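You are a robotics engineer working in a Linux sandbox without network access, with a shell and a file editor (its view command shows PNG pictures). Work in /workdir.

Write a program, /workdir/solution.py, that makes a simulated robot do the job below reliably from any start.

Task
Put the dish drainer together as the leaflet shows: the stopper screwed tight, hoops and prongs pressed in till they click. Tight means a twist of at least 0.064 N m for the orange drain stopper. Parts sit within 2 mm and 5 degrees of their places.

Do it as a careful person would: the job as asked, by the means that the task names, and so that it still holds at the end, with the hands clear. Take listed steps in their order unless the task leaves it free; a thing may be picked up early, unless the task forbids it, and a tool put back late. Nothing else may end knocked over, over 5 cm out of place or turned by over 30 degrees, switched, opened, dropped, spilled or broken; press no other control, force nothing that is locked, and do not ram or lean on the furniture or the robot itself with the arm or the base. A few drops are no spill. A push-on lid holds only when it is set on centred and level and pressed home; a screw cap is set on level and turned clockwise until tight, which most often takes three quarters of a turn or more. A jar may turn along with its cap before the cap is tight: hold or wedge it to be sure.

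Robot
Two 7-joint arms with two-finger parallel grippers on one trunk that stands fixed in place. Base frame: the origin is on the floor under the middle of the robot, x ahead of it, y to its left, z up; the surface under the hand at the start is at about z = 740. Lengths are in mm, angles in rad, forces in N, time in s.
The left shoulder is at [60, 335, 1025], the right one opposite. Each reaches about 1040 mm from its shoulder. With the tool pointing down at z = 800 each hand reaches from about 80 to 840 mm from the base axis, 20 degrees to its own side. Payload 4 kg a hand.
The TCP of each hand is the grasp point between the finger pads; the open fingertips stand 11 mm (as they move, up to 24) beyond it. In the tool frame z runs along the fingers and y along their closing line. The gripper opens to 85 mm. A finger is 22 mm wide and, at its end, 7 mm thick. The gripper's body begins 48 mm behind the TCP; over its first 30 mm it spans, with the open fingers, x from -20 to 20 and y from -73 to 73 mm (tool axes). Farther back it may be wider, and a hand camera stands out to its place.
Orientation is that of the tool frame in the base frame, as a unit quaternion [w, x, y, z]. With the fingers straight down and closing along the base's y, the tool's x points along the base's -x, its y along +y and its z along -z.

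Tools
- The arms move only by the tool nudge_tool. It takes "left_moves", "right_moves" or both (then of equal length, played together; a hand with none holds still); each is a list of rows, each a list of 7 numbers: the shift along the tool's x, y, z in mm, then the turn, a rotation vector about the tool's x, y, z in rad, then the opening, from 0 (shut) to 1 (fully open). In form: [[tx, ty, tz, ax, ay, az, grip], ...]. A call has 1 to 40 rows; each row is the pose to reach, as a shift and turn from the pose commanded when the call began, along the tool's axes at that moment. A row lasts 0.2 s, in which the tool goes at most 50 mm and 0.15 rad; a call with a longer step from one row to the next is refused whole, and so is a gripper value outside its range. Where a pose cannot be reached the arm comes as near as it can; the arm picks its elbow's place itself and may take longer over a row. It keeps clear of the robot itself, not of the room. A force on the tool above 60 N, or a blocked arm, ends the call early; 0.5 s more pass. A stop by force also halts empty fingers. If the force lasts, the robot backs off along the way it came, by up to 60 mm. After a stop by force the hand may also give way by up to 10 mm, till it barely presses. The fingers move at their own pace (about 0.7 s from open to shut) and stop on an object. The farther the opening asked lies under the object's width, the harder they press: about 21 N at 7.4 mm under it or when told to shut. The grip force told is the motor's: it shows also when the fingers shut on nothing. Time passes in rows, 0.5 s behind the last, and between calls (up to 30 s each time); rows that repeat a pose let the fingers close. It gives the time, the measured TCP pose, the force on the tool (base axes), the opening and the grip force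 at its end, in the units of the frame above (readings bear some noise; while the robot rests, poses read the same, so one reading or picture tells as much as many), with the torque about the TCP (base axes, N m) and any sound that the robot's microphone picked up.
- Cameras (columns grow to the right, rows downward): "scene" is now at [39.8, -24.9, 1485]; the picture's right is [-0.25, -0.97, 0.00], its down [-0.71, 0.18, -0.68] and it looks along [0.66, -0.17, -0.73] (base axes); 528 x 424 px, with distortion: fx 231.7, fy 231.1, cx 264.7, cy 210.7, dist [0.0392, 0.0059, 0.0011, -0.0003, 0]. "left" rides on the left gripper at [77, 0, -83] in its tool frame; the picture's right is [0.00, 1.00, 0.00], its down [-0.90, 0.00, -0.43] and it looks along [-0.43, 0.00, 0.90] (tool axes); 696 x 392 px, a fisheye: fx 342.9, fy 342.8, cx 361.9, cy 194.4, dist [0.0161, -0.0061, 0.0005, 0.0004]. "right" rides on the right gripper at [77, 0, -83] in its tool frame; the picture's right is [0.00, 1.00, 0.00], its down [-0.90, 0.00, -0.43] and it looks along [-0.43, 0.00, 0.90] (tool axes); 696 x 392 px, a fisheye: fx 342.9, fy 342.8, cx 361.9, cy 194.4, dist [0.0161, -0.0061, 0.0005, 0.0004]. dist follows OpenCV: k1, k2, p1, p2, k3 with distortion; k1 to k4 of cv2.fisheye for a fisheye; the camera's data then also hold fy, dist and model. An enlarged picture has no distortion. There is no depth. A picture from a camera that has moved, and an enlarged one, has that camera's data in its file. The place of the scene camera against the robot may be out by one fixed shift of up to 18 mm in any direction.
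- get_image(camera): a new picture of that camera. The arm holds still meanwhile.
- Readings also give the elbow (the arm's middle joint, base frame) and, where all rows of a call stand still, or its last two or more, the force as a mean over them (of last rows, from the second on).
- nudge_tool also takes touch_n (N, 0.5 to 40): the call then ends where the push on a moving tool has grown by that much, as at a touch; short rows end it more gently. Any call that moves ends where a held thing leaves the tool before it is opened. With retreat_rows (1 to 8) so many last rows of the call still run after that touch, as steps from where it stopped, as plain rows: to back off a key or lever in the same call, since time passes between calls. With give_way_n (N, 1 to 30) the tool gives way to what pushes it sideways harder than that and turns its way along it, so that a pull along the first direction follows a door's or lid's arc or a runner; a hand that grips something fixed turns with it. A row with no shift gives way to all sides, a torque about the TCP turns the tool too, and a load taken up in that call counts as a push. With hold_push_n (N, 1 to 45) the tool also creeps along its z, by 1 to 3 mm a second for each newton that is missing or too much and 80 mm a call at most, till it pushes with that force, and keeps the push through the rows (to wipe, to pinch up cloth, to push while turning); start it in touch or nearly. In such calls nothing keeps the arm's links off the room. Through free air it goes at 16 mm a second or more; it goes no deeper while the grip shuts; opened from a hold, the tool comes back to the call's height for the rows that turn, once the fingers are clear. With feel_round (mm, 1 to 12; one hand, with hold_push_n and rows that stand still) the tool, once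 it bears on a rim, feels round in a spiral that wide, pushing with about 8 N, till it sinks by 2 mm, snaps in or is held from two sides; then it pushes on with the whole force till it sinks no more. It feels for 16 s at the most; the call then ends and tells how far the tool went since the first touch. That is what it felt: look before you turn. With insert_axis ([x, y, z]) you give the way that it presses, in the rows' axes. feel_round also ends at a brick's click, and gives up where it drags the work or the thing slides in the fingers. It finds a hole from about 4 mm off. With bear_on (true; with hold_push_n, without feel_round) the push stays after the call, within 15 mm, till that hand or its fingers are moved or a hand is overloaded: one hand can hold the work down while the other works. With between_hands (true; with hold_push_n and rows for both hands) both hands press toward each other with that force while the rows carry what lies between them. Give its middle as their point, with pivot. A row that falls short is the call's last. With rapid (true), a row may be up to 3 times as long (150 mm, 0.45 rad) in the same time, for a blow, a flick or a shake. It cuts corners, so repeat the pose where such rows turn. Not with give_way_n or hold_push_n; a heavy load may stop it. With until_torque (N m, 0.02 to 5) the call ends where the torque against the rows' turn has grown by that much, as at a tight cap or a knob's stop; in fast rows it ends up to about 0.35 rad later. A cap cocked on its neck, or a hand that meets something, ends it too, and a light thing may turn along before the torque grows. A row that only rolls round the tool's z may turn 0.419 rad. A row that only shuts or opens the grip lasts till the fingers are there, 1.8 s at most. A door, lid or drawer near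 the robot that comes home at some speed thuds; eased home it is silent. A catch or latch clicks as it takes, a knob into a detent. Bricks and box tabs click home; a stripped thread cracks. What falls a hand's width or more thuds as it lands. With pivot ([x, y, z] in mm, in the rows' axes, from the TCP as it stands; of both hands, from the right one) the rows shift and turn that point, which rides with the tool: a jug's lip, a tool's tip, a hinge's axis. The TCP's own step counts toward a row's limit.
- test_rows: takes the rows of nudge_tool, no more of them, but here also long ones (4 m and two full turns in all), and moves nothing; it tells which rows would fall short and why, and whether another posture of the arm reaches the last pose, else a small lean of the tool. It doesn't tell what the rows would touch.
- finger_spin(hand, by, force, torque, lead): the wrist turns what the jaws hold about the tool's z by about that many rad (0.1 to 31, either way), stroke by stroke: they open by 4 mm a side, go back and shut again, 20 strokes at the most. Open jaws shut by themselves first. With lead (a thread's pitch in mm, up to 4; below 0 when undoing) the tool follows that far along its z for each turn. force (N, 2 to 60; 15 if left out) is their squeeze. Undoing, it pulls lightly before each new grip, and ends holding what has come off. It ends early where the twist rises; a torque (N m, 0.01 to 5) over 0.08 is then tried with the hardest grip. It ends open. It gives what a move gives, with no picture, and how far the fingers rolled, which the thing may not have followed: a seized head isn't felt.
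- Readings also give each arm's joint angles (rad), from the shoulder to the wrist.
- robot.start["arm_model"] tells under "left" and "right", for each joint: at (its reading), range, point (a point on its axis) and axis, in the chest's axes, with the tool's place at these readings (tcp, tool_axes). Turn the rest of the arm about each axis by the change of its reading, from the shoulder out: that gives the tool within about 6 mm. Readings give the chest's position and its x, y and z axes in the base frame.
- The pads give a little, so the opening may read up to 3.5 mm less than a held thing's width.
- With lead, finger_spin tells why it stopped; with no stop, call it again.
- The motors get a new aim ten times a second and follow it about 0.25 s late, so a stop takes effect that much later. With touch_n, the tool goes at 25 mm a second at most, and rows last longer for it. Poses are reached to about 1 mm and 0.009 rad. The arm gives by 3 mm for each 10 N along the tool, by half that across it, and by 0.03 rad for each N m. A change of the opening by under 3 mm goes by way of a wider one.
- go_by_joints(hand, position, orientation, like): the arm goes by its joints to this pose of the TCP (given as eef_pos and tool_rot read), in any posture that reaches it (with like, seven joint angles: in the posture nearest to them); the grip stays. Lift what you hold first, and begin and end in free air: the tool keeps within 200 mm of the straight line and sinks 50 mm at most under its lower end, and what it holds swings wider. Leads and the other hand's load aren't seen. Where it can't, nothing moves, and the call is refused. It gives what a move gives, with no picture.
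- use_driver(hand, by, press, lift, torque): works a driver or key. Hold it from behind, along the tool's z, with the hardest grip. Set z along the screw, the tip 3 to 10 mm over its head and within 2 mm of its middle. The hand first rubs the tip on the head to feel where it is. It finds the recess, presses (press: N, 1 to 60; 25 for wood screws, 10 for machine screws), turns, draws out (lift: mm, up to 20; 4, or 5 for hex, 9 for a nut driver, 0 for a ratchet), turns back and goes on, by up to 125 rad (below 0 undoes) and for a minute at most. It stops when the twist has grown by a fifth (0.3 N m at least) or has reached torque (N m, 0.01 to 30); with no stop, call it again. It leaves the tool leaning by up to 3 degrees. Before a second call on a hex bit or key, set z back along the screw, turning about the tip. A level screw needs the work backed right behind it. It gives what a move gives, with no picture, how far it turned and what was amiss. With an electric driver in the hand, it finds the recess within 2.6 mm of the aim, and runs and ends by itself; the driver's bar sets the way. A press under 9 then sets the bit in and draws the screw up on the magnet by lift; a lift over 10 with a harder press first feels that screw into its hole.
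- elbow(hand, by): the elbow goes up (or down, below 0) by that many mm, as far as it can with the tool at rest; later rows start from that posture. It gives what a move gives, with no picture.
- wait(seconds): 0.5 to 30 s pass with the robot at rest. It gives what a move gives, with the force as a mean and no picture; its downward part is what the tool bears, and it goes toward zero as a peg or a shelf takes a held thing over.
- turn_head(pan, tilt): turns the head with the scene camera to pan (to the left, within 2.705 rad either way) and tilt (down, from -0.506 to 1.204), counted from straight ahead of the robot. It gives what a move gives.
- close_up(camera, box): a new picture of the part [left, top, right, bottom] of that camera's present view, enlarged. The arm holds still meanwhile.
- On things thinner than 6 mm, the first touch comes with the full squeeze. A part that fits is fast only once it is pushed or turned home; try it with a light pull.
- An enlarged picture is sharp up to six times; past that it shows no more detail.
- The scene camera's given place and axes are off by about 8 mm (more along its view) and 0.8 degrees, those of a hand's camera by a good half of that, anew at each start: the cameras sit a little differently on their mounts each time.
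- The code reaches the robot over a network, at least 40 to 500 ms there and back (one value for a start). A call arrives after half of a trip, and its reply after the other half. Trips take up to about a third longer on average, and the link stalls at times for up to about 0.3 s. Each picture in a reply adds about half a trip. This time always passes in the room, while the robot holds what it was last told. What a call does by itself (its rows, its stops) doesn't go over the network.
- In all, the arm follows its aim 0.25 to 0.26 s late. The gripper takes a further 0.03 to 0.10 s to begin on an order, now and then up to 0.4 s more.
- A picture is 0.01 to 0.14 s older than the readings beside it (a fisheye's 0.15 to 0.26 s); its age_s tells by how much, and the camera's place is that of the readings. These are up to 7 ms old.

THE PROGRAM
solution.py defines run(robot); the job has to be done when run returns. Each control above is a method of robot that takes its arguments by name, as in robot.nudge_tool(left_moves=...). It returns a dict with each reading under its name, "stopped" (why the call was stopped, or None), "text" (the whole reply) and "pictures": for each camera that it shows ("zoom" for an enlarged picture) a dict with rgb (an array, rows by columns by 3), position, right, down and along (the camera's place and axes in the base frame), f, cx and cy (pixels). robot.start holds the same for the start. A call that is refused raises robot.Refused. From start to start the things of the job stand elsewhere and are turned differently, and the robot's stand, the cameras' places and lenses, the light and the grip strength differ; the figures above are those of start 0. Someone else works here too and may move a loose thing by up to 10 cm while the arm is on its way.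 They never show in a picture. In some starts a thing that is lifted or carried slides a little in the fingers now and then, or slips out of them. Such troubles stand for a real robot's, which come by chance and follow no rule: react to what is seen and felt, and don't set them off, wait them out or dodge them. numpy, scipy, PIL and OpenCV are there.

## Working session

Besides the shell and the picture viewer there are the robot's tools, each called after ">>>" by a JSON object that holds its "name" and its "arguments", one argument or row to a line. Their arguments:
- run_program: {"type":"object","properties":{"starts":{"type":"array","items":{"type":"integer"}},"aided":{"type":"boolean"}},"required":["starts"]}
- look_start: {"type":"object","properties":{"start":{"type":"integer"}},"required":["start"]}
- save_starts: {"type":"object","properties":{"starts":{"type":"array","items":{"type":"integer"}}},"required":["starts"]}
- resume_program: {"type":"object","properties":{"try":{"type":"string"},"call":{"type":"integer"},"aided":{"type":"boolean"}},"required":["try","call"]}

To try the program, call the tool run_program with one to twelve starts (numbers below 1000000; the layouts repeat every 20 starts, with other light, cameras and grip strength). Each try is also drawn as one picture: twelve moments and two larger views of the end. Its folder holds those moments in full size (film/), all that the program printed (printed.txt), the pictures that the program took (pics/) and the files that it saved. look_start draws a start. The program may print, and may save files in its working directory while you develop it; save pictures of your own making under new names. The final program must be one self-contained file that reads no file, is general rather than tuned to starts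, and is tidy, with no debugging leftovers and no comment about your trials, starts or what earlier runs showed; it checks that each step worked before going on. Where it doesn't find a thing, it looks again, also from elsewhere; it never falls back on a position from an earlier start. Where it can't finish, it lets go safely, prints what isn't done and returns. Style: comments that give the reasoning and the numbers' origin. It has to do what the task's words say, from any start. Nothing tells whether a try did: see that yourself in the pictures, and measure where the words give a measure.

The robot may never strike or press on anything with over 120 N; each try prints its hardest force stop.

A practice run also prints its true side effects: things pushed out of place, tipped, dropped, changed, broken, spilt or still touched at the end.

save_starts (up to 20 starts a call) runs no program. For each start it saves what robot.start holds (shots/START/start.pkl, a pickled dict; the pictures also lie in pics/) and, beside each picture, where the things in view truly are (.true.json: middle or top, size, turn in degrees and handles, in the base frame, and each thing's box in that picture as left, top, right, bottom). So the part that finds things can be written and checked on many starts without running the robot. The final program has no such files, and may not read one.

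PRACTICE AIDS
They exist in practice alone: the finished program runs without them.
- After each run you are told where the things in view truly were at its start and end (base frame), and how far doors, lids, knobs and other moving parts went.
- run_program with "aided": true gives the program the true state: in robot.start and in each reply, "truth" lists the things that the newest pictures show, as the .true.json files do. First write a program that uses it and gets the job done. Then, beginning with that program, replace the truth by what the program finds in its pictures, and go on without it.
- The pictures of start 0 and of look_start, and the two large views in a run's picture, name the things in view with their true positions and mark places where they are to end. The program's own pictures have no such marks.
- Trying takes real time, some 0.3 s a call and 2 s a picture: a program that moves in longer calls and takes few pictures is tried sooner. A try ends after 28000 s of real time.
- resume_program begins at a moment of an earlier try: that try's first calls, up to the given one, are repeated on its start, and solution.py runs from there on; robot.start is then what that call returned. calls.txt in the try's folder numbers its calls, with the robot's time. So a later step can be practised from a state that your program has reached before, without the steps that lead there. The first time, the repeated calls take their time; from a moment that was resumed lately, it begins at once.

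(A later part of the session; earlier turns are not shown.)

```bash
cd /workdir; awk '/== take stopper/{f=1} f' runs/012_start1/log.txt | sed -n '14,150p' | cut -c1-230
```

```text
[  52  106.0]      nudge 5 {'touch_n': 8} [617.4, -459.7, 807.0] tilt 0.2 yaw 89.8 F [0.0, 0.0, -1.7] gap 41.6 q7 -1.093  
[  53  106.0]   fit stopper pics [53] q 0.66 moved 1.9 [618.0, -458.8, 754.3] tilt 0.0 yaw 96.1  | err [-0.0, 1.2, 0.3] true tilt 0 yaw 31.0
[  54  108.0]      nudge 2 {'touch_n': 8} [618.2, -460.2, 781.7] tilt 0.3 yaw 89.8 F [0.7, 0.4, 0.0] gap 41.6 q7 -1.075  
[  55  109.0]      nudge 2 {'touch_n': 8} [618.4, -459.1, 783.0] tilt 0.3 yaw 89.8 F [1.2, -0.2, -0.2] gap 41.6 q7 -1.077  
[  56  110.0]      nudge 2 {'touch_n': 8} [617.8, -459.4, 782.6] tilt 0.6 yaw 90.3 F [-0.6, 0.2, 0.9] gap 41.6 q7 -1.072  
[  57  111.0]      nudge 2 {'touch_n': 8} [619.2, -460.2, 782.4] tilt 0.2 yaw 89.8 F [-0.7, 0.4, -0.6] gap 41.6 q7 -1.077  
[  58  112.0]      nudge 2 {'touch_n': 8} [618.5, -459.3, 782.3] tilt 0.2 yaw 89.8 F [-0.1, 0.6, -0.6] gap 41.6 q7 -1.077  
[  59  113.8]      nudge 6 {'touch_n': 5} [618.4, -459.3, 770.3] tilt 0.2 yaw 89.8 F [0.2, -0.3, -0.1] gap 41.6 q7 -1.072  
[  60  115.2]      nudge 2  [618.5, -459.3, 770.5] tilt 0.2 yaw 89.8 F [-0.1, -0.1, 0.4] gap 26.3 q7 -1.072  
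[  60  115.2] == deliver stopper
[  61  117.8]      nudge 10  [617.7, -458.9, 897.9] tilt 0.2 yaw 89.8 F [-0.1, 0.7, -0.5] gap 26.3 q7 -1.126  
[  61  117.8] == insert stopper
[  62  120.0]      nudge 8  [636.2, -204.0, 897.7] tilt 0.3 yaw 83.4 F [0.9, -0.6, 0.4] gap 26.3 q7 -1.682  
[  64  120.0]   fit stopper pics [63, 64] q 0.69 moved 1.7 [635.7, -202.6, 880.3] tilt 0.2 yaw 83.3  | err [-0.3, 2.4, -0.7] true tilt 0 yaw 25.0
[  64  120.0]   fit stopper pics [63, 64] q 0.66 moved 2.5 [635.7, -202.6, 880.1] tilt 8.0 yaw 83.3  | err [-0.3, 2.4, -0.9] true tilt 0 yaw 25.0
[  64  120.0]   fit stopper pics [63, 64] q 0.77 moved 1.8 [635.8, -202.1, 880.3] tilt 8.7 yaw 83.2  | err [-0.2, 2.9, -0.7] true tilt 0 yaw 25.0
[  64  120.0]   fit base pics [63, 64] q 0.89 moved 0.8 [585.9, -242.0, 751.6] tilt 0.1 yaw 82.9  | err [-1.1, 1.0, 0.6] true tilt 0 yaw 83.0
[  65  125.2]      nudge 6 {'touch_n': 8} [636.3, -205.2, 799.0] tilt 8.5 yaw 83.3 F [-0.3, 0.4, 0.2] gap 26.3 q7 -1.765  
[  67  125.2]   fit stopper pics [66, 67] q 0.62 moved 0.5 [635.8, -206.0, 782.3] tilt 0.1 yaw 83.2  | err [-0.2, 3.0, -0.7] true tilt 9 yaw 24.0
[  67  125.2]   fit stopper pics [66, 67] q 0.71 moved 0.4 [635.8, -206.1, 781.9] tilt 8.1 yaw 83.2  | err [-0.2, 2.9, -1.1] true tilt 9 yaw 24.0
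[  67  125.2]   fit base pics [66, 67] q 0.99 moved 1.4 [586.3, -241.6, 752.4] tilt 0.1 yaw 82.8  | err [-0.7, 1.4, 1.4] true tilt 0 yaw 83.0
[  68  126.8]      nudge 3 {'touch_n': 8} [637.2, -206.6, 795.4] tilt 0.8 yaw 82.8 F [0.0, -0.2, 1.2] gap 26.3 q7 -1.667  
[  69  127.8]      nudge 2 {'touch_n': 8} [636.2, -205.7, 794.2] tilt 0.2 yaw 83.7 F [0.0, 0.8, -0.3] gap 26.3 q7 -1.641  
[  70  128.7]      nudge 2 {'touch_n': 8} [636.4, -205.3, 795.4] tilt 0.5 yaw 83.2 F [-0.7, 0.9, 0.1] gap 26.3 q7 -1.656  
[  71  129.7]      nudge 2 {'touch_n': 8} [636.3, -206.4, 794.3] tilt 0.6 yaw 83.2 F [-0.5, -0.1, -0.1] gap 26.3 q7 -1.655  
[  73  129.7]   fit stopper pics [72, 73] q 0.60 moved 0.1 [635.8, -204.8, 777.0] tilt 0.2 yaw 83.1  | err [-0.2, 3.2, -1.0] true tilt 1 yaw 25.0
[  73  129.7]   fit stopper pics [72, 73] q 0.62 moved 1.1 [635.7, -204.6, 776.5] tilt 8.2 yaw 83.1  | err [-0.3, 3.4, -1.5] true tilt 1 yaw 25.0
[  73  129.7]   fit stopper pics [72, 73] q 0.76 moved 0.6 [635.8, -204.8, 777.4] tilt 8.3 yaw 83.1  | err [-0.2, 3.2, -0.6] true tilt 1 yaw 25.0
[  73  129.7]   fit base pics [72, 73] q 0.94 moved 0.4 [586.4, -241.7, 752.3] tilt 0.1 yaw 82.8  | err [-0.6, 1.3, 1.3] true tilt 0 yaw 83.0
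[  74  131.3]      nudge 3 {'touch_n': 8} [636.9, -204.5, 795.3] tilt 8.8 yaw 83.4 F [-0.8, 0.1, -1.1] gap 26.3 q7 -1.768  
[  75  132.3]      nudge 2 {'touch_n': 8} [637.3, -203.3, 794.1] tilt 8.7 yaw 83.3 F [0.4, 0.0, -0.1] gap 26.3 q7 -1.768  
[  76  133.3]      nudge 2 {'touch_n': 8} [638.2, -204.6, 795.2] tilt 8.8 yaw 83.3 F [0.4, -0.2, -0.1] gap 26.3 q7 -1.77  
[  77  134.3]      nudge 2 {'touch_n': 8} [636.6, -203.2, 794.6] tilt 8.8 yaw 82.8 F [0.3, 0.0, 0.4] gap 26.3 q7 -1.778  
[  79  134.3]   fit stopper pics [78, 79] q 0.64 moved 0.4 [635.9, -204.3, 778.0] tilt 0.2 yaw 82.8  | err [-0.1, 2.7, -1.0] true tilt 9 yaw 24.0
[  79  134.3]   fit stopper pics [78, 79] q 0.68 moved 0.3 [635.9, -204.4, 777.6] tilt 8.4 yaw 82.7  | err [-0.1, 2.6, -1.4] true tilt 9 yaw 24.0
[  79  134.3]   fit stopper pics [78, 79] q 0.79 moved 0.8 [636.0, -203.9, 778.5] tilt 8.3 yaw 82.8  | err [-0.0, 3.1, -0.5] true tilt 9 yaw 24.0
[  79  134.3]   fit base pics [78, 79] q 0.96 moved 0.3 [586.3, -241.8, 752.1] tilt 0.1 yaw 82.9  | err [-0.7, 1.2, 1.1] true tilt 0 yaw 83.0
[  80  135.9]      nudge 3 {'touch_n': 8} [637.3, -202.3, 793.2] tilt 17.0 yaw 82.9 F [0.7, 0.1, 0.1] gap 26.3 q7 -1.869  
[  81  137.0]      nudge 2 {'touch_n': 8} [637.4, -201.3, 794.3] tilt 16.9 yaw 82.8 F [-0.4, 0.4, -0.4] gap 26.3 q7 -1.874  
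[  82  137.9]      nudge 2 {'touch_n': 8} [636.5, -201.1, 792.9] tilt 17.4 yaw 82.9 F [0.2, 0.5, -0.4] gap 26.3 q7 -1.88  
[  83  138.9]      nudge 2 {'touch_n': 8} [637.1, -202.4, 794.1] tilt 17.2 yaw 82.8 F [-0.1, -0.4, -0.6] gap 26.3 q7 -1.876  
[  84  141.2]      nudge 9 {'touch_n': 4} [638.2, -201.7, 786.8] tilt 17.0 yaw 82.9 F [-0.8, 0.3, 0.6] gap 26.3 q7 -1.874 stopped in row 9 (right hand): the force on the tool changed by as much as was asked; the commanded pose now
[  85  142.2]      nudge 2  [637.9, -202.1, 796.5] tilt 17.0 yaw 82.8 F [-0.5, -0.4, 0.1] gap 26.3 q7 -1.873  
[  86  143.2]      nudge 2 {'touch_n': 8} [637.9, -202.1, 797.5] tilt 16.9 yaw 82.8 F [-0.8, 0.1, -0.2] gap 26.3 q7 -1.873  
[  88  143.2]   fit stopper pics [87, 88] q 0.68 moved 1.5 [636.6, -205.5, 782.5] tilt 0.9 yaw 82.8  | err [-0.4, 2.5, 0.5] true tilt 17 yaw 23.0
[  88  143.2]   fit stopper pics [87, 88] q 0.63 moved 0.3 [636.6, -205.4, 781.2] tilt 8.8 yaw 82.8  | err [-0.4, 2.6, -0.8] true tilt 17 yaw 23.0
[  88  143.2]   fit stopper pics [87, 88] q 0.68 moved 2.6 [636.7, -205.0, 783.5] tilt 6.7 yaw 82.8  | err [-0.3, 3.0, 1.5] true tilt 17 yaw 23.0
[  88  143.2]   fit stopper pics [87, 88] q 0.63 moved 0.5 [636.7, -205.7, 781.0] tilt 16.5 yaw 82.7  | err [-0.3, 2.3, -1.0] true tilt 17 yaw 23.0
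[  88  143.2]   fit stopper pics [87, 88] q 0.62 moved 3.7 [636.9, -204.2, 785.2] tilt 17.7 yaw 82.8  | err [-0.1, 3.8, 3.2] true tilt 17 yaw 23.0
[  88  143.2]   fit stopper pics [87, 88] q 0.26 moved 3.7 [636.8, -204.3, 776.0] tilt 0.3 yaw 82.8  | err [-0.2, 3.7, -6.0] true tilt 17 yaw 23.0
[  88  143.2]   fit stopper pics [87, 88] q 0.72 moved 6.2 [636.9, -204.1, 778.6] tilt 9.3 yaw 82.8  | err [-0.1, 3.9, -3.4] true tilt 17 yaw 23.0
[  88  143.2]   fit base pics [87, 88] q 0.94 moved 0.4 [586.2, -241.5, 752.0] tilt 0.1 yaw 82.9  | err [-0.8, 1.5, 1.0] true tilt 0 yaw 83.0
[  89  145.0]      nudge 3 {'touch_n': 8} [636.2, -204.7, 797.8] tilt 7.9 yaw 82.8 F [-0.7, 0.3, 0.9] gap 26.3 q7 -1.766  
[  90  146.0]      nudge 2 {'touch_n': 8} [637.0, -205.4, 795.7] tilt 7.6 yaw 82.8 F [0.1, 0.7, -0.4] gap 26.3 q7 -1.758  
[  91  147.0]      nudge 2 {'touch_n': 8} [636.9, -205.2, 796.6] tilt 7.6 yaw 82.9 F [0.6, 0.6, 0.4] gap 26.3 q7 -1.759  
[  93  147.0]   fit stopper pics [92, 93] q 0.87 moved 2.0 [635.9, -205.4, 779.1] tilt 0.5 yaw 82.7  | err [-0.1, 2.6, -1.9] true tilt 8 yaw 24.0
[  93  147.0]   fit base pics [92, 93] q 0.99 moved 0.4 [586.1, -241.8, 752.0] tilt 0.1 yaw 82.8  | err [-0.9, 1.2, 1.0] true tilt 0 yaw 83.0
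[  94  148.3]      nudge 2 {'touch_n': 8} [637.1, -205.1, 795.3] tilt 7.6 yaw 82.9 F [-0.5, -0.6, -0.7] gap 26.3 q7 -1.759  
[  95  149.5]      nudge 2 {'touch_n': 8} [637.2, -204.1, 795.2] tilt 7.1 yaw 82.8 F [-0.9, -0.8, 0.0] gap 26.3 q7 -1.756  
[  96  150.5]      nudge 2 {'touch_n': 8} [637.1, -204.9, 794.2] tilt 7.0 yaw 82.9 F [-0.6, 0.4, -0.4] gap 26.3 q7 -1.752  
[  97  151.5]      nudge 2 {'touch_n': 8} [637.1, -204.3, 795.5] tilt 7.0 yaw 82.9 F [0.1, 1.1, -0.4] gap 26.3 q7 -1.754  
[  98  154.0]      nudge 9 {'touch_n': 4} [636.5, -205.2, 787.7] tilt 7.0 yaw 82.9 F [0.0, -0.1, 0.0] gap 26.3 q7 -1.751 stopped in row 9 (right hand): the force on the tool changed by as much as was asked; the commanded pose now 
[  99  171.2]      nudge 2 {'hold_push_n': 6, 'feel_round': 3} [634.9, -200.1, 781.7] tilt 6.6 yaw 82.0 F [-0.4, 2.3, 5.6] gap 26.0 q7 -1.766  
[  99  171.2] == fasten stopper
[  99  171.2] == screw
[ 100  173.0]      nudge 6 {'hold_push_n': 5, 'until_torque': 0.06} [638.7, -202.3, 781.4] tilt 6.7 yaw 36.5 F [-1.3, 0.6, 5.2] gap 26.0 q7 -2.431  
[ 105  178.5] PRINT    stroke 0.79 [ 638.8 -201.4  781.3] None [-0.01 -0.01 -0.02  0.04  0.02]
[ 106  179.5]      nudge 2  [638.8, -202.3, 781.4] tilt 6.8 yaw 36.4 F [-0.4, -0.3, 2.9] gap 26.0 q7 -2.435  
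[ 107  180.7]      nudge 2  [639.4, -202.0, 780.7] tilt 6.8 yaw 36.4 F [0.3, 0.5, -0.5] gap 42.9 q7 -2.436  
[ 109  180.7]   fit base pics [108, 109] q 0.89 moved 4.0 [586.2, -239.1, 752.2] tilt 0.1 yaw 82.3  | err [-0.8, 0.9, 1.2] true tilt 0 yaw 82.0
[ 110  186.4]      nudge 24  [638.3, -203.1, 784.9] tilt 2.8 yaw -158.3 F [-0.1, 0.3, -0.8] gap 42.9 q7 0.089  
[ 111  191.5]      nudge 22  [635.8, -201.7, 785.7] tilt 0.3 yaw -7.6 F [0.8, 0.1, 0.2] gap 42.9 q7 2.354  
[ 112  192.5]      nudge 2 {'touch_n': 8} [636.5, -202.5, 786.6] tilt 0.4 yaw -7.6 F [-0.4, 0.3, 0.5] gap 42.9 q7 2.356  
[ 113  193.4]      nudge 2 {'touch_n': 8} [636.2, -203.5, 786.4] tilt 0.5 yaw -7.7 F [-0.6, -1.3, 0.7] gap 42.9 q7 2.353  
[ 114  194.8]      nudge 2  [636.2, -203.5, 786.5] tilt 0.4 yaw -7.7 F [-0.1, -0.9, -0.1] gap 26.2 q7 2.353  
[ 115  199.6]      nudge 21 {'hold_push_n': 5, 'until_torque': 0.06} [637.5, -203.2, 785.6] tilt 0.5 yaw -170.0 F [0.1, -0.4, 3.9] gap 26.2 q7 -0.059  
[ 120  205.1] PRINT    stroke 2.83 [ 637.6 -203.8  785.7] None [ 0.01  0.   -0.03 -0.04 -0.02]
[ 121  209.7]      nudge 20 {'hold_push_n': 5, 'until_torque': 0.06} [635.6, -201.7, 784.1] tilt 0.5 yaw 35.0 F [-0.4, -1.0, 5.1] gap 25.8 q7 -2.349  
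[ 126  215.3] PRINT    stroke 2.7 [ 635.2 -201.2  784.2] None [ 0.   -0.02 -0.01  0.01 -0.02]
[ 127  216.3]      nudge 2  [635.0, -201.6, 784.1] tilt 0.5 yaw 35.0 F [0.1, -0.2, 4.2] gap 25.3 q7 -2.347  
[ 128  217.3]      nudge 2  [634.2, -201.2, 784.0] tilt 0.6 yaw 35.2 F [-1.1, -0.2, 3.2] gap 25.3 q7 -2.346  
[ 129  218.3]      nudge 2  [634.2, -201.2, 784.1] tilt 0.6 yaw 35.2 F [-0.3, -0.6, 0.3] gap 25.3 q7 -2.347  
[ 130  219.5]      nudge 2  [634.3, -201.2, 784.0] tilt 1.1 yaw 35.2 F [0.1, -0.4, 0.5] gap 42.0 q7 -2.349  
[ 132  219.5]   fit base pics [131, 132] q 0.87 moved 5.1 [583.3, -236.1, 752.1] tilt 0.1 yaw 82.6  | err [-0.7, 0.9, 1.1] true tilt 0 yaw 83.0
[ 133  225.0]      nudge 23  [634.0, -200.4, 784.9] tilt 0.5 yaw -162.4 F [-0.4, -0.7, -1.1] gap 42.0 q7 0.049  
[ 134  230.1]      nudge 22  [633.1, -198.4, 783.9] tilt 0.0 yaw -7.5 F [0.4, -0.2, 0.9] gap 42.0 q7 2.347  
[ 135  231.1]      nudge 2 {'touch_n': 8} [632.9, -199.4, 784.2] tilt 0.0 yaw -7.6 F [0.4, -0.8, -0.2] gap 42.0 q7 2.347  
[ 136  232.2]      nudge 2  [632.8, -199.9, 784.2] tilt 0.0 yaw -7.2 F [-0.2, -0.6, 0.3] gap 25.3 q7 2.353  
[ 137  237.1]      nudge 21 {'hold_push_n': 5, 'until_torque': 0.06} [635.3, -199.6, 782.9] tilt 0.6 yaw -169.6 F [-1.3, -1.1, 5.5] gap 25.2 q7 -0.047  
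[ 142  242.6] PRINT    stroke 2.83 [ 635.3 -200.5  783. ] None [0.   0.   0.01 0.   0.04]
[ 143  247.2]      nudge 20 {'hold_push_n': 5, 'until_torque': 0.06} [631.9, -199.1, 782.1] tilt 0.6 yaw 35.5 F [0.6, -1.3, 4.9] gap 25.2 q7 -2.339  
[ 148  252.6] PRINT    stroke 2.7 [ 631.5 -198.3  782.2] None [-0.02 -0.02 -0.02 -0.01  0.  ]
[ 149  253.6]      nudge 2  [631.4, -198.6, 782.1] tilt 0.6 yaw 35.5 F [1.2, -0.7, 2.9] gap 25.2 q7 -2.339  
[ 150  254.6]      nudge 2  [630.9, -198.4, 782.1] tilt 0.7 yaw 35.5 F [1.3, -0.1, 3.1] gap 25.2 q7 -2.339  
[ 151  255.6]      nudge 2  [630.4, -198.8, 782.1] tilt 0.7 yaw 35.6 F [0.3, 0.3, 1.1] gap 25.2 q7 -2.337  
[ 152  256.8]      nudge 2  [630.5, -198.9, 782.1] tilt 0.7 yaw 35.6 F [-0.2, -1.5, -0.4] gap 41.2 q7 -2.337  
[ 154  256.8]   fit base pics [153, 154] q 0.86 moved 3.5 [580.7, -234.4, 751.9] tilt 0.1 yaw 82.7  | err [-0.3, 1.6, 0.9] true tilt 0 yaw 83.0
[ 155  262.4]      nudge 23  [630.9, -198.6, 781.9] tilt 0.7 yaw -162.2 F [0.2, -0.6, 0.0] gap 41.2 q7 0.054  
[ 156  267.4]      nudge 22  [631.0, -196.3, 782.1] tilt 0.0 yaw -7.2 F [0.5, -0.2, -0.1] gap 41.2 q7 2.346  
[ 157  268.3]      nudge 2 {'touch_n': 8} [630.6, -198.7, 782.2] tilt 0.0 yaw -7.3 F [0.2, -0.2, -0.8] gap 41.2 q7 2.346  
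[ 158  269.7]      nudge 2  [630.6, -198.6, 782.3] tilt 0.0 yaw -7.3 F [-0.5, 0.5, 0.6] gap 25.5 q7 2.346  
[ 159  274.5]      nudge 21 {'hold_push_n': 5, 'until_torque': 0.06} [632.0, -198.5, 781.2] tilt 0.3 yaw -169.4 F [-1.0, -2.1, 4.4] gap 25.3 q7 -0.044  
[ 164  280.1] PRINT    stroke 2.83 [ 632.2 -199.1  781.1] None [ 0.02  0.01  0.    0.   -0.01]
[ 165  283.1]      nudge 20 {'hold_push_n': 5, 'until_torque': 0.06} [630.0, -198.1, 780.9] tilt 0.3 yaw 107.4 F [0.8, 0.4, -0.2] gap 25.3 q7 -1.253 stopped in row 13 (right hand): the torque grew by the amount asked; the commande
[ 170  288.6] PRINT    stroke 1.45 [ 629.4 -198.4  780.8] stopped in row 13 (right hand): the torque grew by the amount asked; the commanded pose is now the measured one [-0.03 -0.03 -0.07 -0.03 -0.05]
[ 171  290.2]      nudge 2  [630.2, -198.1, 780.9] tilt 0.4 yaw 107.4 F [-0.4, 0.9, 0.1] gap 42.1 q7 -1.253  
[ 172  292.8]      nudge 10  [630.1, -198.6, 893.7] tilt 0.4 yaw 107.4 F [-0.1, -0.7, 0.3] gap 42.1 q7 -1.297  
[ 174  292.8]   fit stopper pics [173, 174] q 0.42 moved 1.6 [629.7, -197.6, 761.7] tilt 0.6 yaw 82.7  | err [-0.3, 0.4, 0.7] true tilt 0 yaw -165.0
[ 174  292.8] PRINT    fastened stopper snaps 0 share 0.42 [-0.2  1.   0.8]
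[ 174  292.8] == install prong
[ 174  292.8] == take prong
[ 174  292.8] plan prong [462.1, 36.3, 796.9] tilt 0.0 yaw -142.1 24 0.1s grasp [0.0, 0.0, 83.9] tilt 0 cost 0.00 pick 0.00 gap 29
[ 175  295.8]      nudge 9  [462.8, 35.3, 892.2] tilt 0.2 yaw 112.8 F [0.1, -0.6, -0.7] gap 29.0 q7 -1.709  
[ 176  295.8]   fit prong pics [176] q 1.00 moved 0.5 [462.1, 36.1, 797.3] tilt 0.0 yaw 113.0  | err [-0.9, 1.1, 0.3] true tilt 0 yaw 94.0
[ 177  298.6]      nudge 3 {'touch_n': 8} [462.1, 35.1, 845.4] tilt 0.3 yaw 113.4 F [-0.4, 0.3, 0.1] gap 29.0 q7 -1.677  
[ 178  299.6]      nudge 2 {'touch_n': 8} [462.5, 35.7, 845.4] tilt 0.5 yaw 112.8 F [0.0, -0.4, -0.4] gap 29.0 q7 -1.684  
[ 179  301.4]      nudge 6 {'touch_n': 5} [462.7, 35.9, 833.5] tilt 0.2 yaw 112.8 F [0.7, 0.2, -0.1] gap 29.0 q7 -1.684  
[ 180  302.8]      nudge 2  [462.8, 35.9, 833.7] tilt 0.3 yaw 112.8 F [-0.4, -0.4, 0.2] gap 13.2 q7 -1.684  
[ 180  302.8] == deliver prong
[ 181  305.5]      nudge 10  [462.5, 35.7, 953.5] tilt 0.2 yaw 112.8 F [0.0, -0.4, 0.1] gap 13.2 q7 -1.733  
[ 181  305.5] == insert prong
[ 182  308.4]      nudge 11  [503.9, -337.5, 952.3] tilt 0.0 yaw 112.8 F [-0.6, 0.9, 0.0] gap 13.2 q7 -0.939  
[ 184  308.4]   fit prong pics [183, 184] q 0.82 moved 0.7 [503.1, -336.4, 915.9] tilt 0.6 yaw 112.7  | err [-0.9, 1.6, 0.9] true tilt 0 yaw 94.0
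[ 184  308.4]   fit base pics [183, 184] q 0.84 moved 3.6 [578.4, -234.5, 750.6] tilt 0.1 yaw 83.0  | err [-1.6, 0.5, -0.4] true tilt 0 yaw 83.0
[ 185  313.8]      nudge 6 {'touch_n': 8} [500.9, -337.4, 851.5] tilt 0.5 yaw 112.8 F [0.6, -0.8, -0.2] gap 13.2 q7 -0.85  
[ 187  313.8]   fit prong pics [186, 187] q 0.75 moved 0.7 [500.2, -335.9, 815.2] tilt 0.2 yaw 112.7  | err [-0.8, 1.1, 0.2] true tilt 0 yaw 94.0
[ 187  313.8]   fit base pics [186, 187] q 0.93 moved 1.2 [579.5, -234.3, 751.0] tilt 0.0 yaw 83.0  | err [-0.5, 0.7, -0.0] true tilt 0 yaw 83.0
[ 188  315.2]      nudge 2 {'touch_n': 8} [501.9, -337.5, 847.6] tilt 0.5 yaw 112.8 F [-0.2, 0.5, 0.9] gap 13.2 q7 -0.845  
[ 189  316.2]      nudge 2 {'touch_n': 8} [502.3, -338.6, 847.9] tilt 0.3 yaw 112.8 F [-0.3, -0.7, 0.2] gap 13.2 q7 -0.855  
[ 190  319.6]      nudge 14 {'touch_n': 4} [502.7, -337.0, 830.7] tilt 0.3 yaw 112.8 F [-0.2, -0.4, 2.5] gap 13.2 q7 -0.841  
[ 190  319.6] == fasten prong
[ 191  321.7]      nudge 10 {'touch_n': 19} [502.4, -337.4, 829.9] tilt 0.3 yaw 112.8 F [-0.6, 0.4, 1.7] gap 13.2 q7 -0.841 stopped in row 8 (right hand): the force on the tool changed by as much as was asked; the commanded pose n
[ 192  322.9]      nudge 2  [502.4, -337.4, 829.9] tilt 0.3 yaw 112.8 F [0.0, 0.6, -0.1] gap 23.7 q7 -0.841  
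[ 193  325.1]      nudge 8  [503.1, -337.5, 891.2] tilt 0.3 yaw 112.8 F [-0.3, -0.9, 0.3] gap 23.7 q7 -0.897  
[ 195  325.1]   fit prong pics [194, 195] q 0.87 moved 1.8 [501.9, -336.7, 794.7] tilt 0.1 yaw 83.0  | err [-1.1, 1.3, 1.7] true tilt 0 yaw 94.0
[ 195  325.1] PRINT    fastened prong snaps 1 share 0.87 [-0.  -0.3  1.7]
[ 195  325.1] == install prong
```

View /workdir/runs/012_start1/film.png

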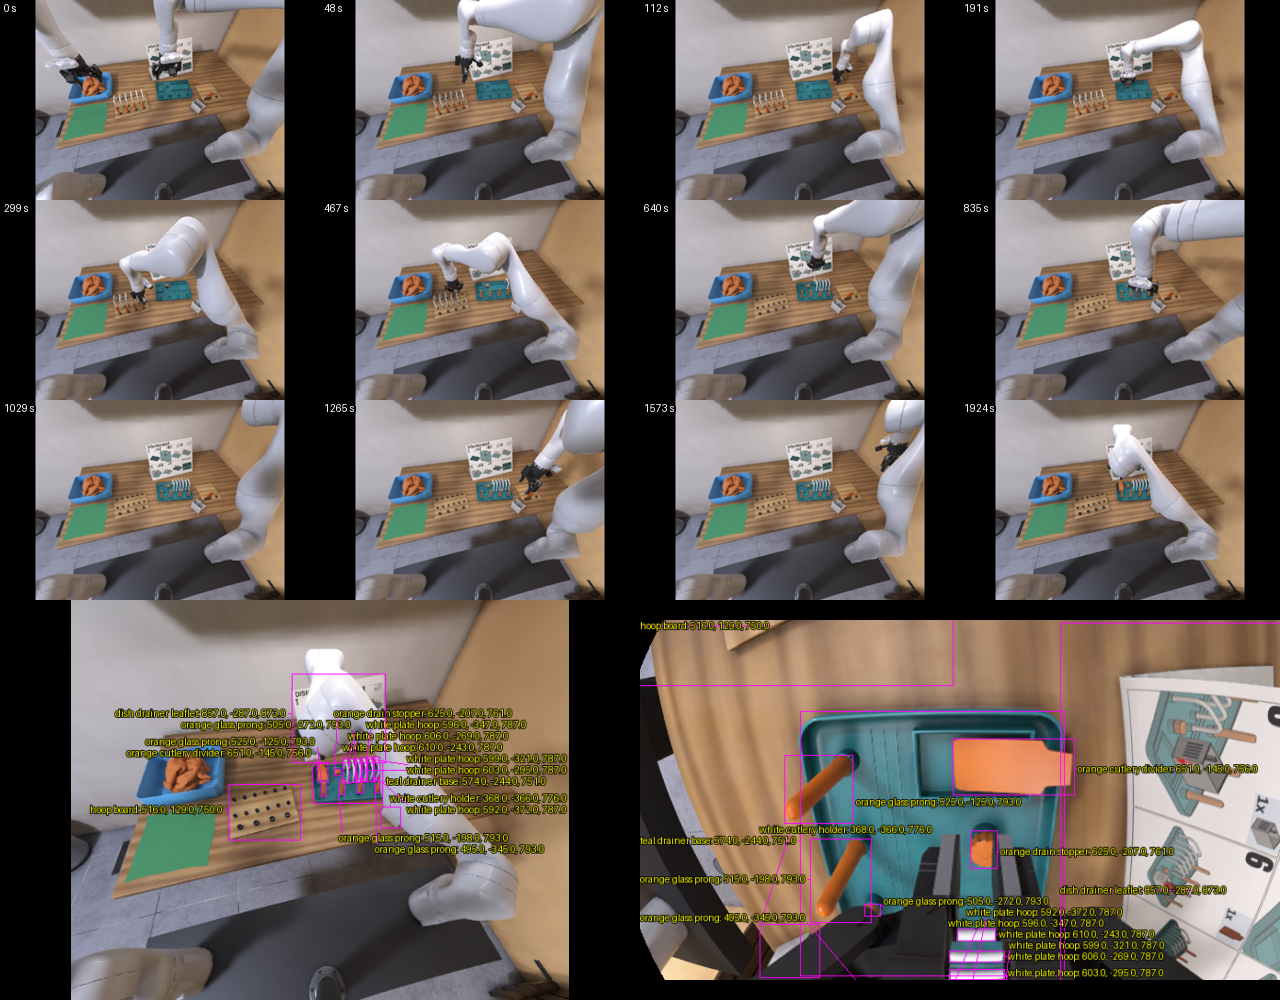

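```bash
cd /workdir; grep PRINT runs/012_start1/log.txt | grep fastened; awk '/== install hoop/{f=1} f' runs/012_start1/log.txt | sed -n '1,62p' | cut -c1-250
```

```text
[ 174  292.8] PRINT    fastened stopper snaps 0 share 0.42 [-0.2  1.   0.8]
[ 195  325.1] PRINT    fastened prong snaps 1 share 0.87 [-0.  -0.3  1.7]
[ 215  356.7] PRINT    fastened prong snaps 0 share 0.78 [-0.5 -0.1  0.9]
[ 236  388.8] PRINT    fastened prong snaps 0 share 0.85 [-0.1 -0.5  1.5]
[ 256  420.2] PRINT    fastened prong snaps 1 share 0.81 [-0.4 -1.4  0.2]
[ 286  460.6] PRINT    fastened hoop snaps 1 share 0.76 [0.3 0.3 0.3]
[ 308  495.2] PRINT    fastened hoop snaps 1 share 0.83 [-0.5  0.8  0.2]
[ 339  536.9] PRINT    fastened hoop snaps 1 share 0.92 [-0.3  0.5  0.4]
[ 371  580.3] PRINT    fastened hoop snaps 1 share 0.9 [0.2 1.7 1. ]
[ 402  622.5] PRINT    fastened hoop snaps 1 share 0.88 [-0.   1.7  2.7]
[ 425  660.2] PRINT    fastened hoop snaps 1 share 0.91 [ 0.7  0.2 -0.1]
[1126 1923.8] PRINT    fastened divider snaps 0 share 0.01 [-0.2  0.3  0.2]
[ 256  420.2] == install hoop
[ 256  420.2] == take hoop
[ 256  420.2] plan hoop [558.3, 27.2, 790.8] tilt 0.0 yaw -176.5 2 0.1s grasp [0.0, 0.0, 90.0] tilt 0 cost 0.00 pick 0.01 gap 24
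[ 257  423.4]      nudge 11  [558.1, 27.3, 893.6] tilt 0.0 yaw -176.4 F [-0.4, -0.6, -0.8] gap 24.0 q7 -0.513  
[ 258  423.4]   fit hoop pics [258] q 0.94 moved 1.4 [558.3, 28.3, 790.9] tilt 0.0 yaw -176.1  | err [-0.7, 1.3, -0.1] true tilt 0 yaw -86.0
[ 259  426.1]      nudge 3 {'touch_n': 8} [557.9, 27.6, 850.9] tilt 0.0 yaw -176.0 F [0.3, -0.2, 1.1] gap 23.5 q7 -0.504  
[ 260  427.1]      nudge 2 {'touch_n': 8} [558.4, 27.3, 850.4] tilt 0.0 yaw -176.0 F [0.3, -0.2, 0.5] gap 23.5 q7 -0.503  
[ 261  428.7]      nudge 5 {'touch_n': 5} [559.7, 27.0, 838.1] tilt 0.0 yaw -176.0 F [0.2, 0.5, -0.2] gap 23.5 q7 -0.501  
[ 262  430.1]      nudge 2  [559.7, 27.1, 838.3] tilt 0.0 yaw -176.0 F [-0.5, 0.4, 0.3] gap 8.0 q7 -0.501  
[ 262  430.1] == deliver hoop
[ 263  432.7]      nudge 10  [559.8, 27.3, 958.6] tilt 0.4 yaw -176.0 F [0.5, 0.9, 0.0] gap 8.0 q7 -0.51  
[ 263  432.7] == insert hoop
[ 264  435.7]      nudge 11  [602.6, -365.6, 958.3] tilt 0.1 yaw 173.5 F [-0.3, 0.7, -0.5] gap 8.0 q7 0.023  
[ 266  435.7]   fit hoop pics [265, 266] q 0.65 moved 2.1 [600.6, -364.7, 909.5] tilt 0.7 yaw 173.5  | err [-1.4, 0.3, -1.5] true tilt 0 yaw -96.0
[ 266  435.7]   fit hoop pics [265, 266] q 0.57 moved 5.4 [603.6, -364.9, 913.3] tilt 6.9 yaw 173.3  | err [1.6, 0.1, 2.3] true tilt 0 yaw -96.0
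[ 266  435.7]   fit hoop pics [265, 266] q 0.46 moved 1.9 [595.5, -364.1, 910.4] tilt 9.2 yaw 173.6  | err [-6.5, 0.9, -0.6] true tilt 0 yaw -96.0
[ 266  435.7]   fit hoop pics [265, 266] q 0.42 moved 1.9 [611.1, -365.7, 913.5] tilt 17.5 yaw 173.1  | err [9.1, -0.7, 2.5] true tilt 0 yaw -96.0
[ 266  435.7]   fit hoop pics [265, 266] q 0.47 moved 1.4 [591.9, -363.3, 913.7] tilt 17.2 yaw 173.6  | err [-10.1, 1.7, 2.7] true tilt 0 yaw -96.0
[ 266  435.7]   fit hoop pics [265, 266] q 0.44 moved 3.1 [599.6, -364.6, 903.5] tilt 1.2 yaw 173.7  | err [-2.4, 0.4, -7.5] true tilt 0 yaw -96.0
[ 266  435.7]   fit hoop pics [265, 266] q 0.37 moved 1.0 [605.7, -365.2, 903.7] tilt 8.6 yaw 173.4  | err [3.7, -0.2, -7.3] true tilt 0 yaw -96.0
[ 266  435.7]   fit hoop pics [265, 266] q 0.51 moved 3.0 [595.0, -364.2, 904.4] tilt 9.5 yaw 173.7  | err [-7.0, 0.8, -6.6] true tilt 0 yaw -96.0
[ 266  435.7]   fit hoop pics [265, 266] q 0.38 moved 1.4 [610.8, -365.9, 905.0] tilt 17.4 yaw 173.4  | err [8.8, -0.9, -6.0] true tilt 0 yaw -96.0
[ 266  435.7]   fit hoop pics [265, 266] q 0.42 moved 3.3 [590.9, -363.2, 906.2] tilt 18.5 yaw 173.7  | err [-11.1, 1.8, -4.8] true tilt 0 yaw -96.0
[ 266  435.7]   fit hoop pics [265, 266] q 0.66 moved 1.3 [601.7, -364.8, 918.9] tilt 0.9 yaw 173.4  | err [-0.3, 0.2, 7.9] true tilt 0 yaw -96.0
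[ 266  435.7]   fit hoop pics [265, 266] q 0.56 moved 1.8 [605.3, -364.7, 919.1] tilt 8.3 yaw 172.9  | err [3.3, 0.3, 8.1] true tilt 0 yaw -96.0
[ 266  435.7]   fit hoop pics [265, 266] q 0.51 moved 0.4 [596.5, -363.9, 919.1] tilt 8.5 yaw 173.4  | err [-5.5, 1.1, 8.1] true tilt 0 yaw -96.0
[ 266  435.7]   fit hoop pics [265, 266] q 0.52 moved 2.6 [609.7, -365.5, 919.7] tilt 16.1 yaw 173.0  | err [7.7, -0.5, 8.7] true tilt 0 yaw -96.0
[ 266  435.7]   fit hoop pics [265, 266] q 0.50 moved 1.5 [592.5, -363.6, 920.9] tilt 16.8 yaw 173.7  | err [-9.5, 1.4, 9.9] true tilt 0 yaw -96.0
[ 266  435.7]   fit base pics [265, 266] q 0.91 moved 2.7 [581.8, -235.9, 751.6] tilt 0.0 yaw 82.9  | err [-0.2, 0.1, 0.6] true tilt 0 yaw 83.0
[ 267  441.8]      nudge 6 {'touch_n': 8} [603.2, -365.4, 847.6] tilt 0.5 yaw 172.7 F [0.3, 0.0, 0.2] gap 8.0 q7 0.04  
[ 269  441.8]   fit hoop pics [268, 269] q 0.60 moved 0.9 [601.8, -364.6, 807.5] tilt 0.3 yaw 172.5  | err [-0.2, 0.4, 7.5] true tilt 0 yaw -97.0
[ 269  441.8]   fit hoop pics [268, 269] q 0.61 moved 4.7 [606.2, -364.9, 805.7] tilt 10.9 yaw 172.3  | err [4.2, 0.1, 5.7] true tilt 0 yaw -97.0
[ 269  441.8]   fit hoop pics [268, 269] q 0.45 moved 0.7 [598.3, -364.1, 808.8] tilt 8.0 yaw 172.7  | err [-3.7, 0.9, 8.8] true tilt 0 yaw -97.0
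[ 269  441.8]   fit hoop pics [268, 269] q 0.49 moved 0.9 [608.5, -365.3, 809.0] tilt 17.8 yaw 172.2  | err [6.5, -0.3, 9.0] true tilt 0 yaw -97.0
[ 269  441.8]   fit hoop pics [268, 269] q 0.42 moved 0.7 [594.7, -363.5, 809.9] tilt 16.9 yaw 172.7  | err [-7.3, 1.5, 9.9] true tilt 0 yaw -97.0
[ 269  441.8]   fit hoop pics [268, 269] q 0.74 moved 2.5 [601.2, -364.6, 799.9] tilt 1.5 yaw 172.6  | err [-0.8, 0.4, -0.1] true tilt 0 yaw -97.0
[ 269  441.8]   fit base pics [268, 269] q 0.90 moved 0.9 [581.2, -235.7, 751.4] tilt 0.2 yaw 82.9  | err [-0.8, 0.3, 0.4] true tilt 0 yaw 83.0
[ 270  443.4]      nudge 2 {'touch_n': 8} [601.4, -364.6, 852.2] tilt 0.8 yaw 173.2 F [-0.1, -0.1, -1.0] gap 8.0 q7 0.052  
[ 271  444.4]      nudge 2 {'touch_n': 8} [601.1, -364.7, 851.7] tilt 1.2 yaw 172.7 F [-0.1, -0.4, 0.5] gap 8.0 q7 0.045  
[ 273  444.4]   fit hoop pics [272, 273] q 0.72 moved 0.7 [600.9, -364.0, 803.9] tilt 0.5 yaw 172.6  | err [-0.1, -0.0, -0.1] true tilt 1 yaw -97.0
[ 273  444.4]   fit base pics [272, 273] q 0.91 moved 0.8 [581.5, -235.9, 751.4] tilt 0.2 yaw 82.9  | err [-0.5, 0.1, 0.4] true tilt 0 yaw 83.0
[ 274  445.7]      nudge 2 {'touch_n': 8} [601.1, -364.6, 853.0] tilt 1.6 yaw 172.7 F [0.0, 1.3, 0.4] gap 8.0 q7 0.045  
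[ 275  446.7]      nudge 2 {'touch_n': 8} [600.1, -365.5, 851.7] tilt 1.6 yaw 173.2 F [-0.4, 0.8, 0.2] gap 8.0 q7 0.054  
[ 276  447.7]      nudge 2 {'touch_n': 8} [600.2, -364.3, 851.7] tilt 1.6 yaw 172.7 F [0.2, -0.1, -1.0] gap 8.0 q7 0.045  
[ 277  448.7]      nudge 2 {'touch_n': 8} [600.3, -364.5, 852.8] tilt 1.6 yaw 173.2 F [0.8, 0.4, -0.4] gap 8.0 q7 0.052  
[ 278  451.9]      nudge 13 {'touch_n': 4} [600.4, -365.4, 835.3] tilt 1.6 yaw 172.7 F [0.5, 0.6, 1.6] gap 8.0 q7 0.051  
[ 278  451.9] == fasten hoop
[ 279  454.3]      nudge 9 {'touch_n': 19} [602.2, -365.1, 833.7] tilt 2.3 yaw 172.7 F [-1.0, 1.5, 15.9] gap 8.0 q7 0.052  ['heard: snap']
[ 280  455.3]      nudge 2  [602.2, -365.0, 833.8] tilt 2.4 yaw 172.7 F [-0.1, 0.3, 9.2] gap 8.0 q7 0.051  
[ 281  456.3]      nudge 2  [602.1, -365.0, 833.8] tilt 2.4 yaw 172.7 F [1.5, 0.0, 5.2] gap 8.0 q7 0.051  
[ 282  457.2]      nudge 2  [601.7, -365.2, 834.0] tilt 2.3 yaw 172.8 F [0.4, 0.4, 2.5] gap 8.0 q7 0.051  
[ 283  458.4]      nudge 2  [600.8, -365.3, 832.3] tilt 1.9 yaw 172.7 F [-0.2, -0.5, -0.4] gap 17.5 q7 0.051  
[ 284  460.6]      nudge 8  [599.7, -365.1, 894.3] tilt 2.0 yaw 172.7 F [-0.8, 0.1, 0.0] gap 17.5 q7 0.035  
[ 286  460.6]   fit hoop pics [285, 286] q 0.76 moved 1.0 [600.9, -364.5, 788.1] tilt 0.7 yaw 172.4  | err [-0.1, 0.5, 1.1] true tilt 0 yaw -97.0
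[ 286  460.6] PRINT    fastened hoop snaps 1 share 0.76 [0.3 0.3 0.3]
[ 286  460.6] == install hoop
[ 286  460.6] == take hoop
[ 286  460.6] plan hoop [555.4, 69.3, 790.5] tilt 0.0 yaw -176.6 2 0.2s grasp [0.0, 0.0, 90.0] tilt 0 cost 0.00 pick 0.00 gap 24
[ 287  464.3]      nudge 12  [554.7, 68.5, 891.7] tilt 0.2 yaw -176.2 F [0.3, -1.0, 0.7] gap 23.4 q7 -0.567  
[ 288  464.3]   fit hoop pics [288] q 0.97 moved 0.4 [555.6, 69.3, 790.6] tilt 0.0 yaw -176.3  | err [-0.4, 0.3, -0.4] true tilt 0 yaw -86.0
[ 289  466.9]      nudge 3 {'touch_n': 8} [556.1, 67.9, 850.1] tilt 0.3 yaw -176.2 F [0.2, -0.1, -0.2] gap 23.4 q7 -0.565  
[ 290  468.5]      nudge 5 {'touch_n': 5} [555.7, 67.9, 839.0] tilt 0.5 yaw -176.2 F [0.7, -0.1, 0.4] gap 23.4 q7 -0.559  
```

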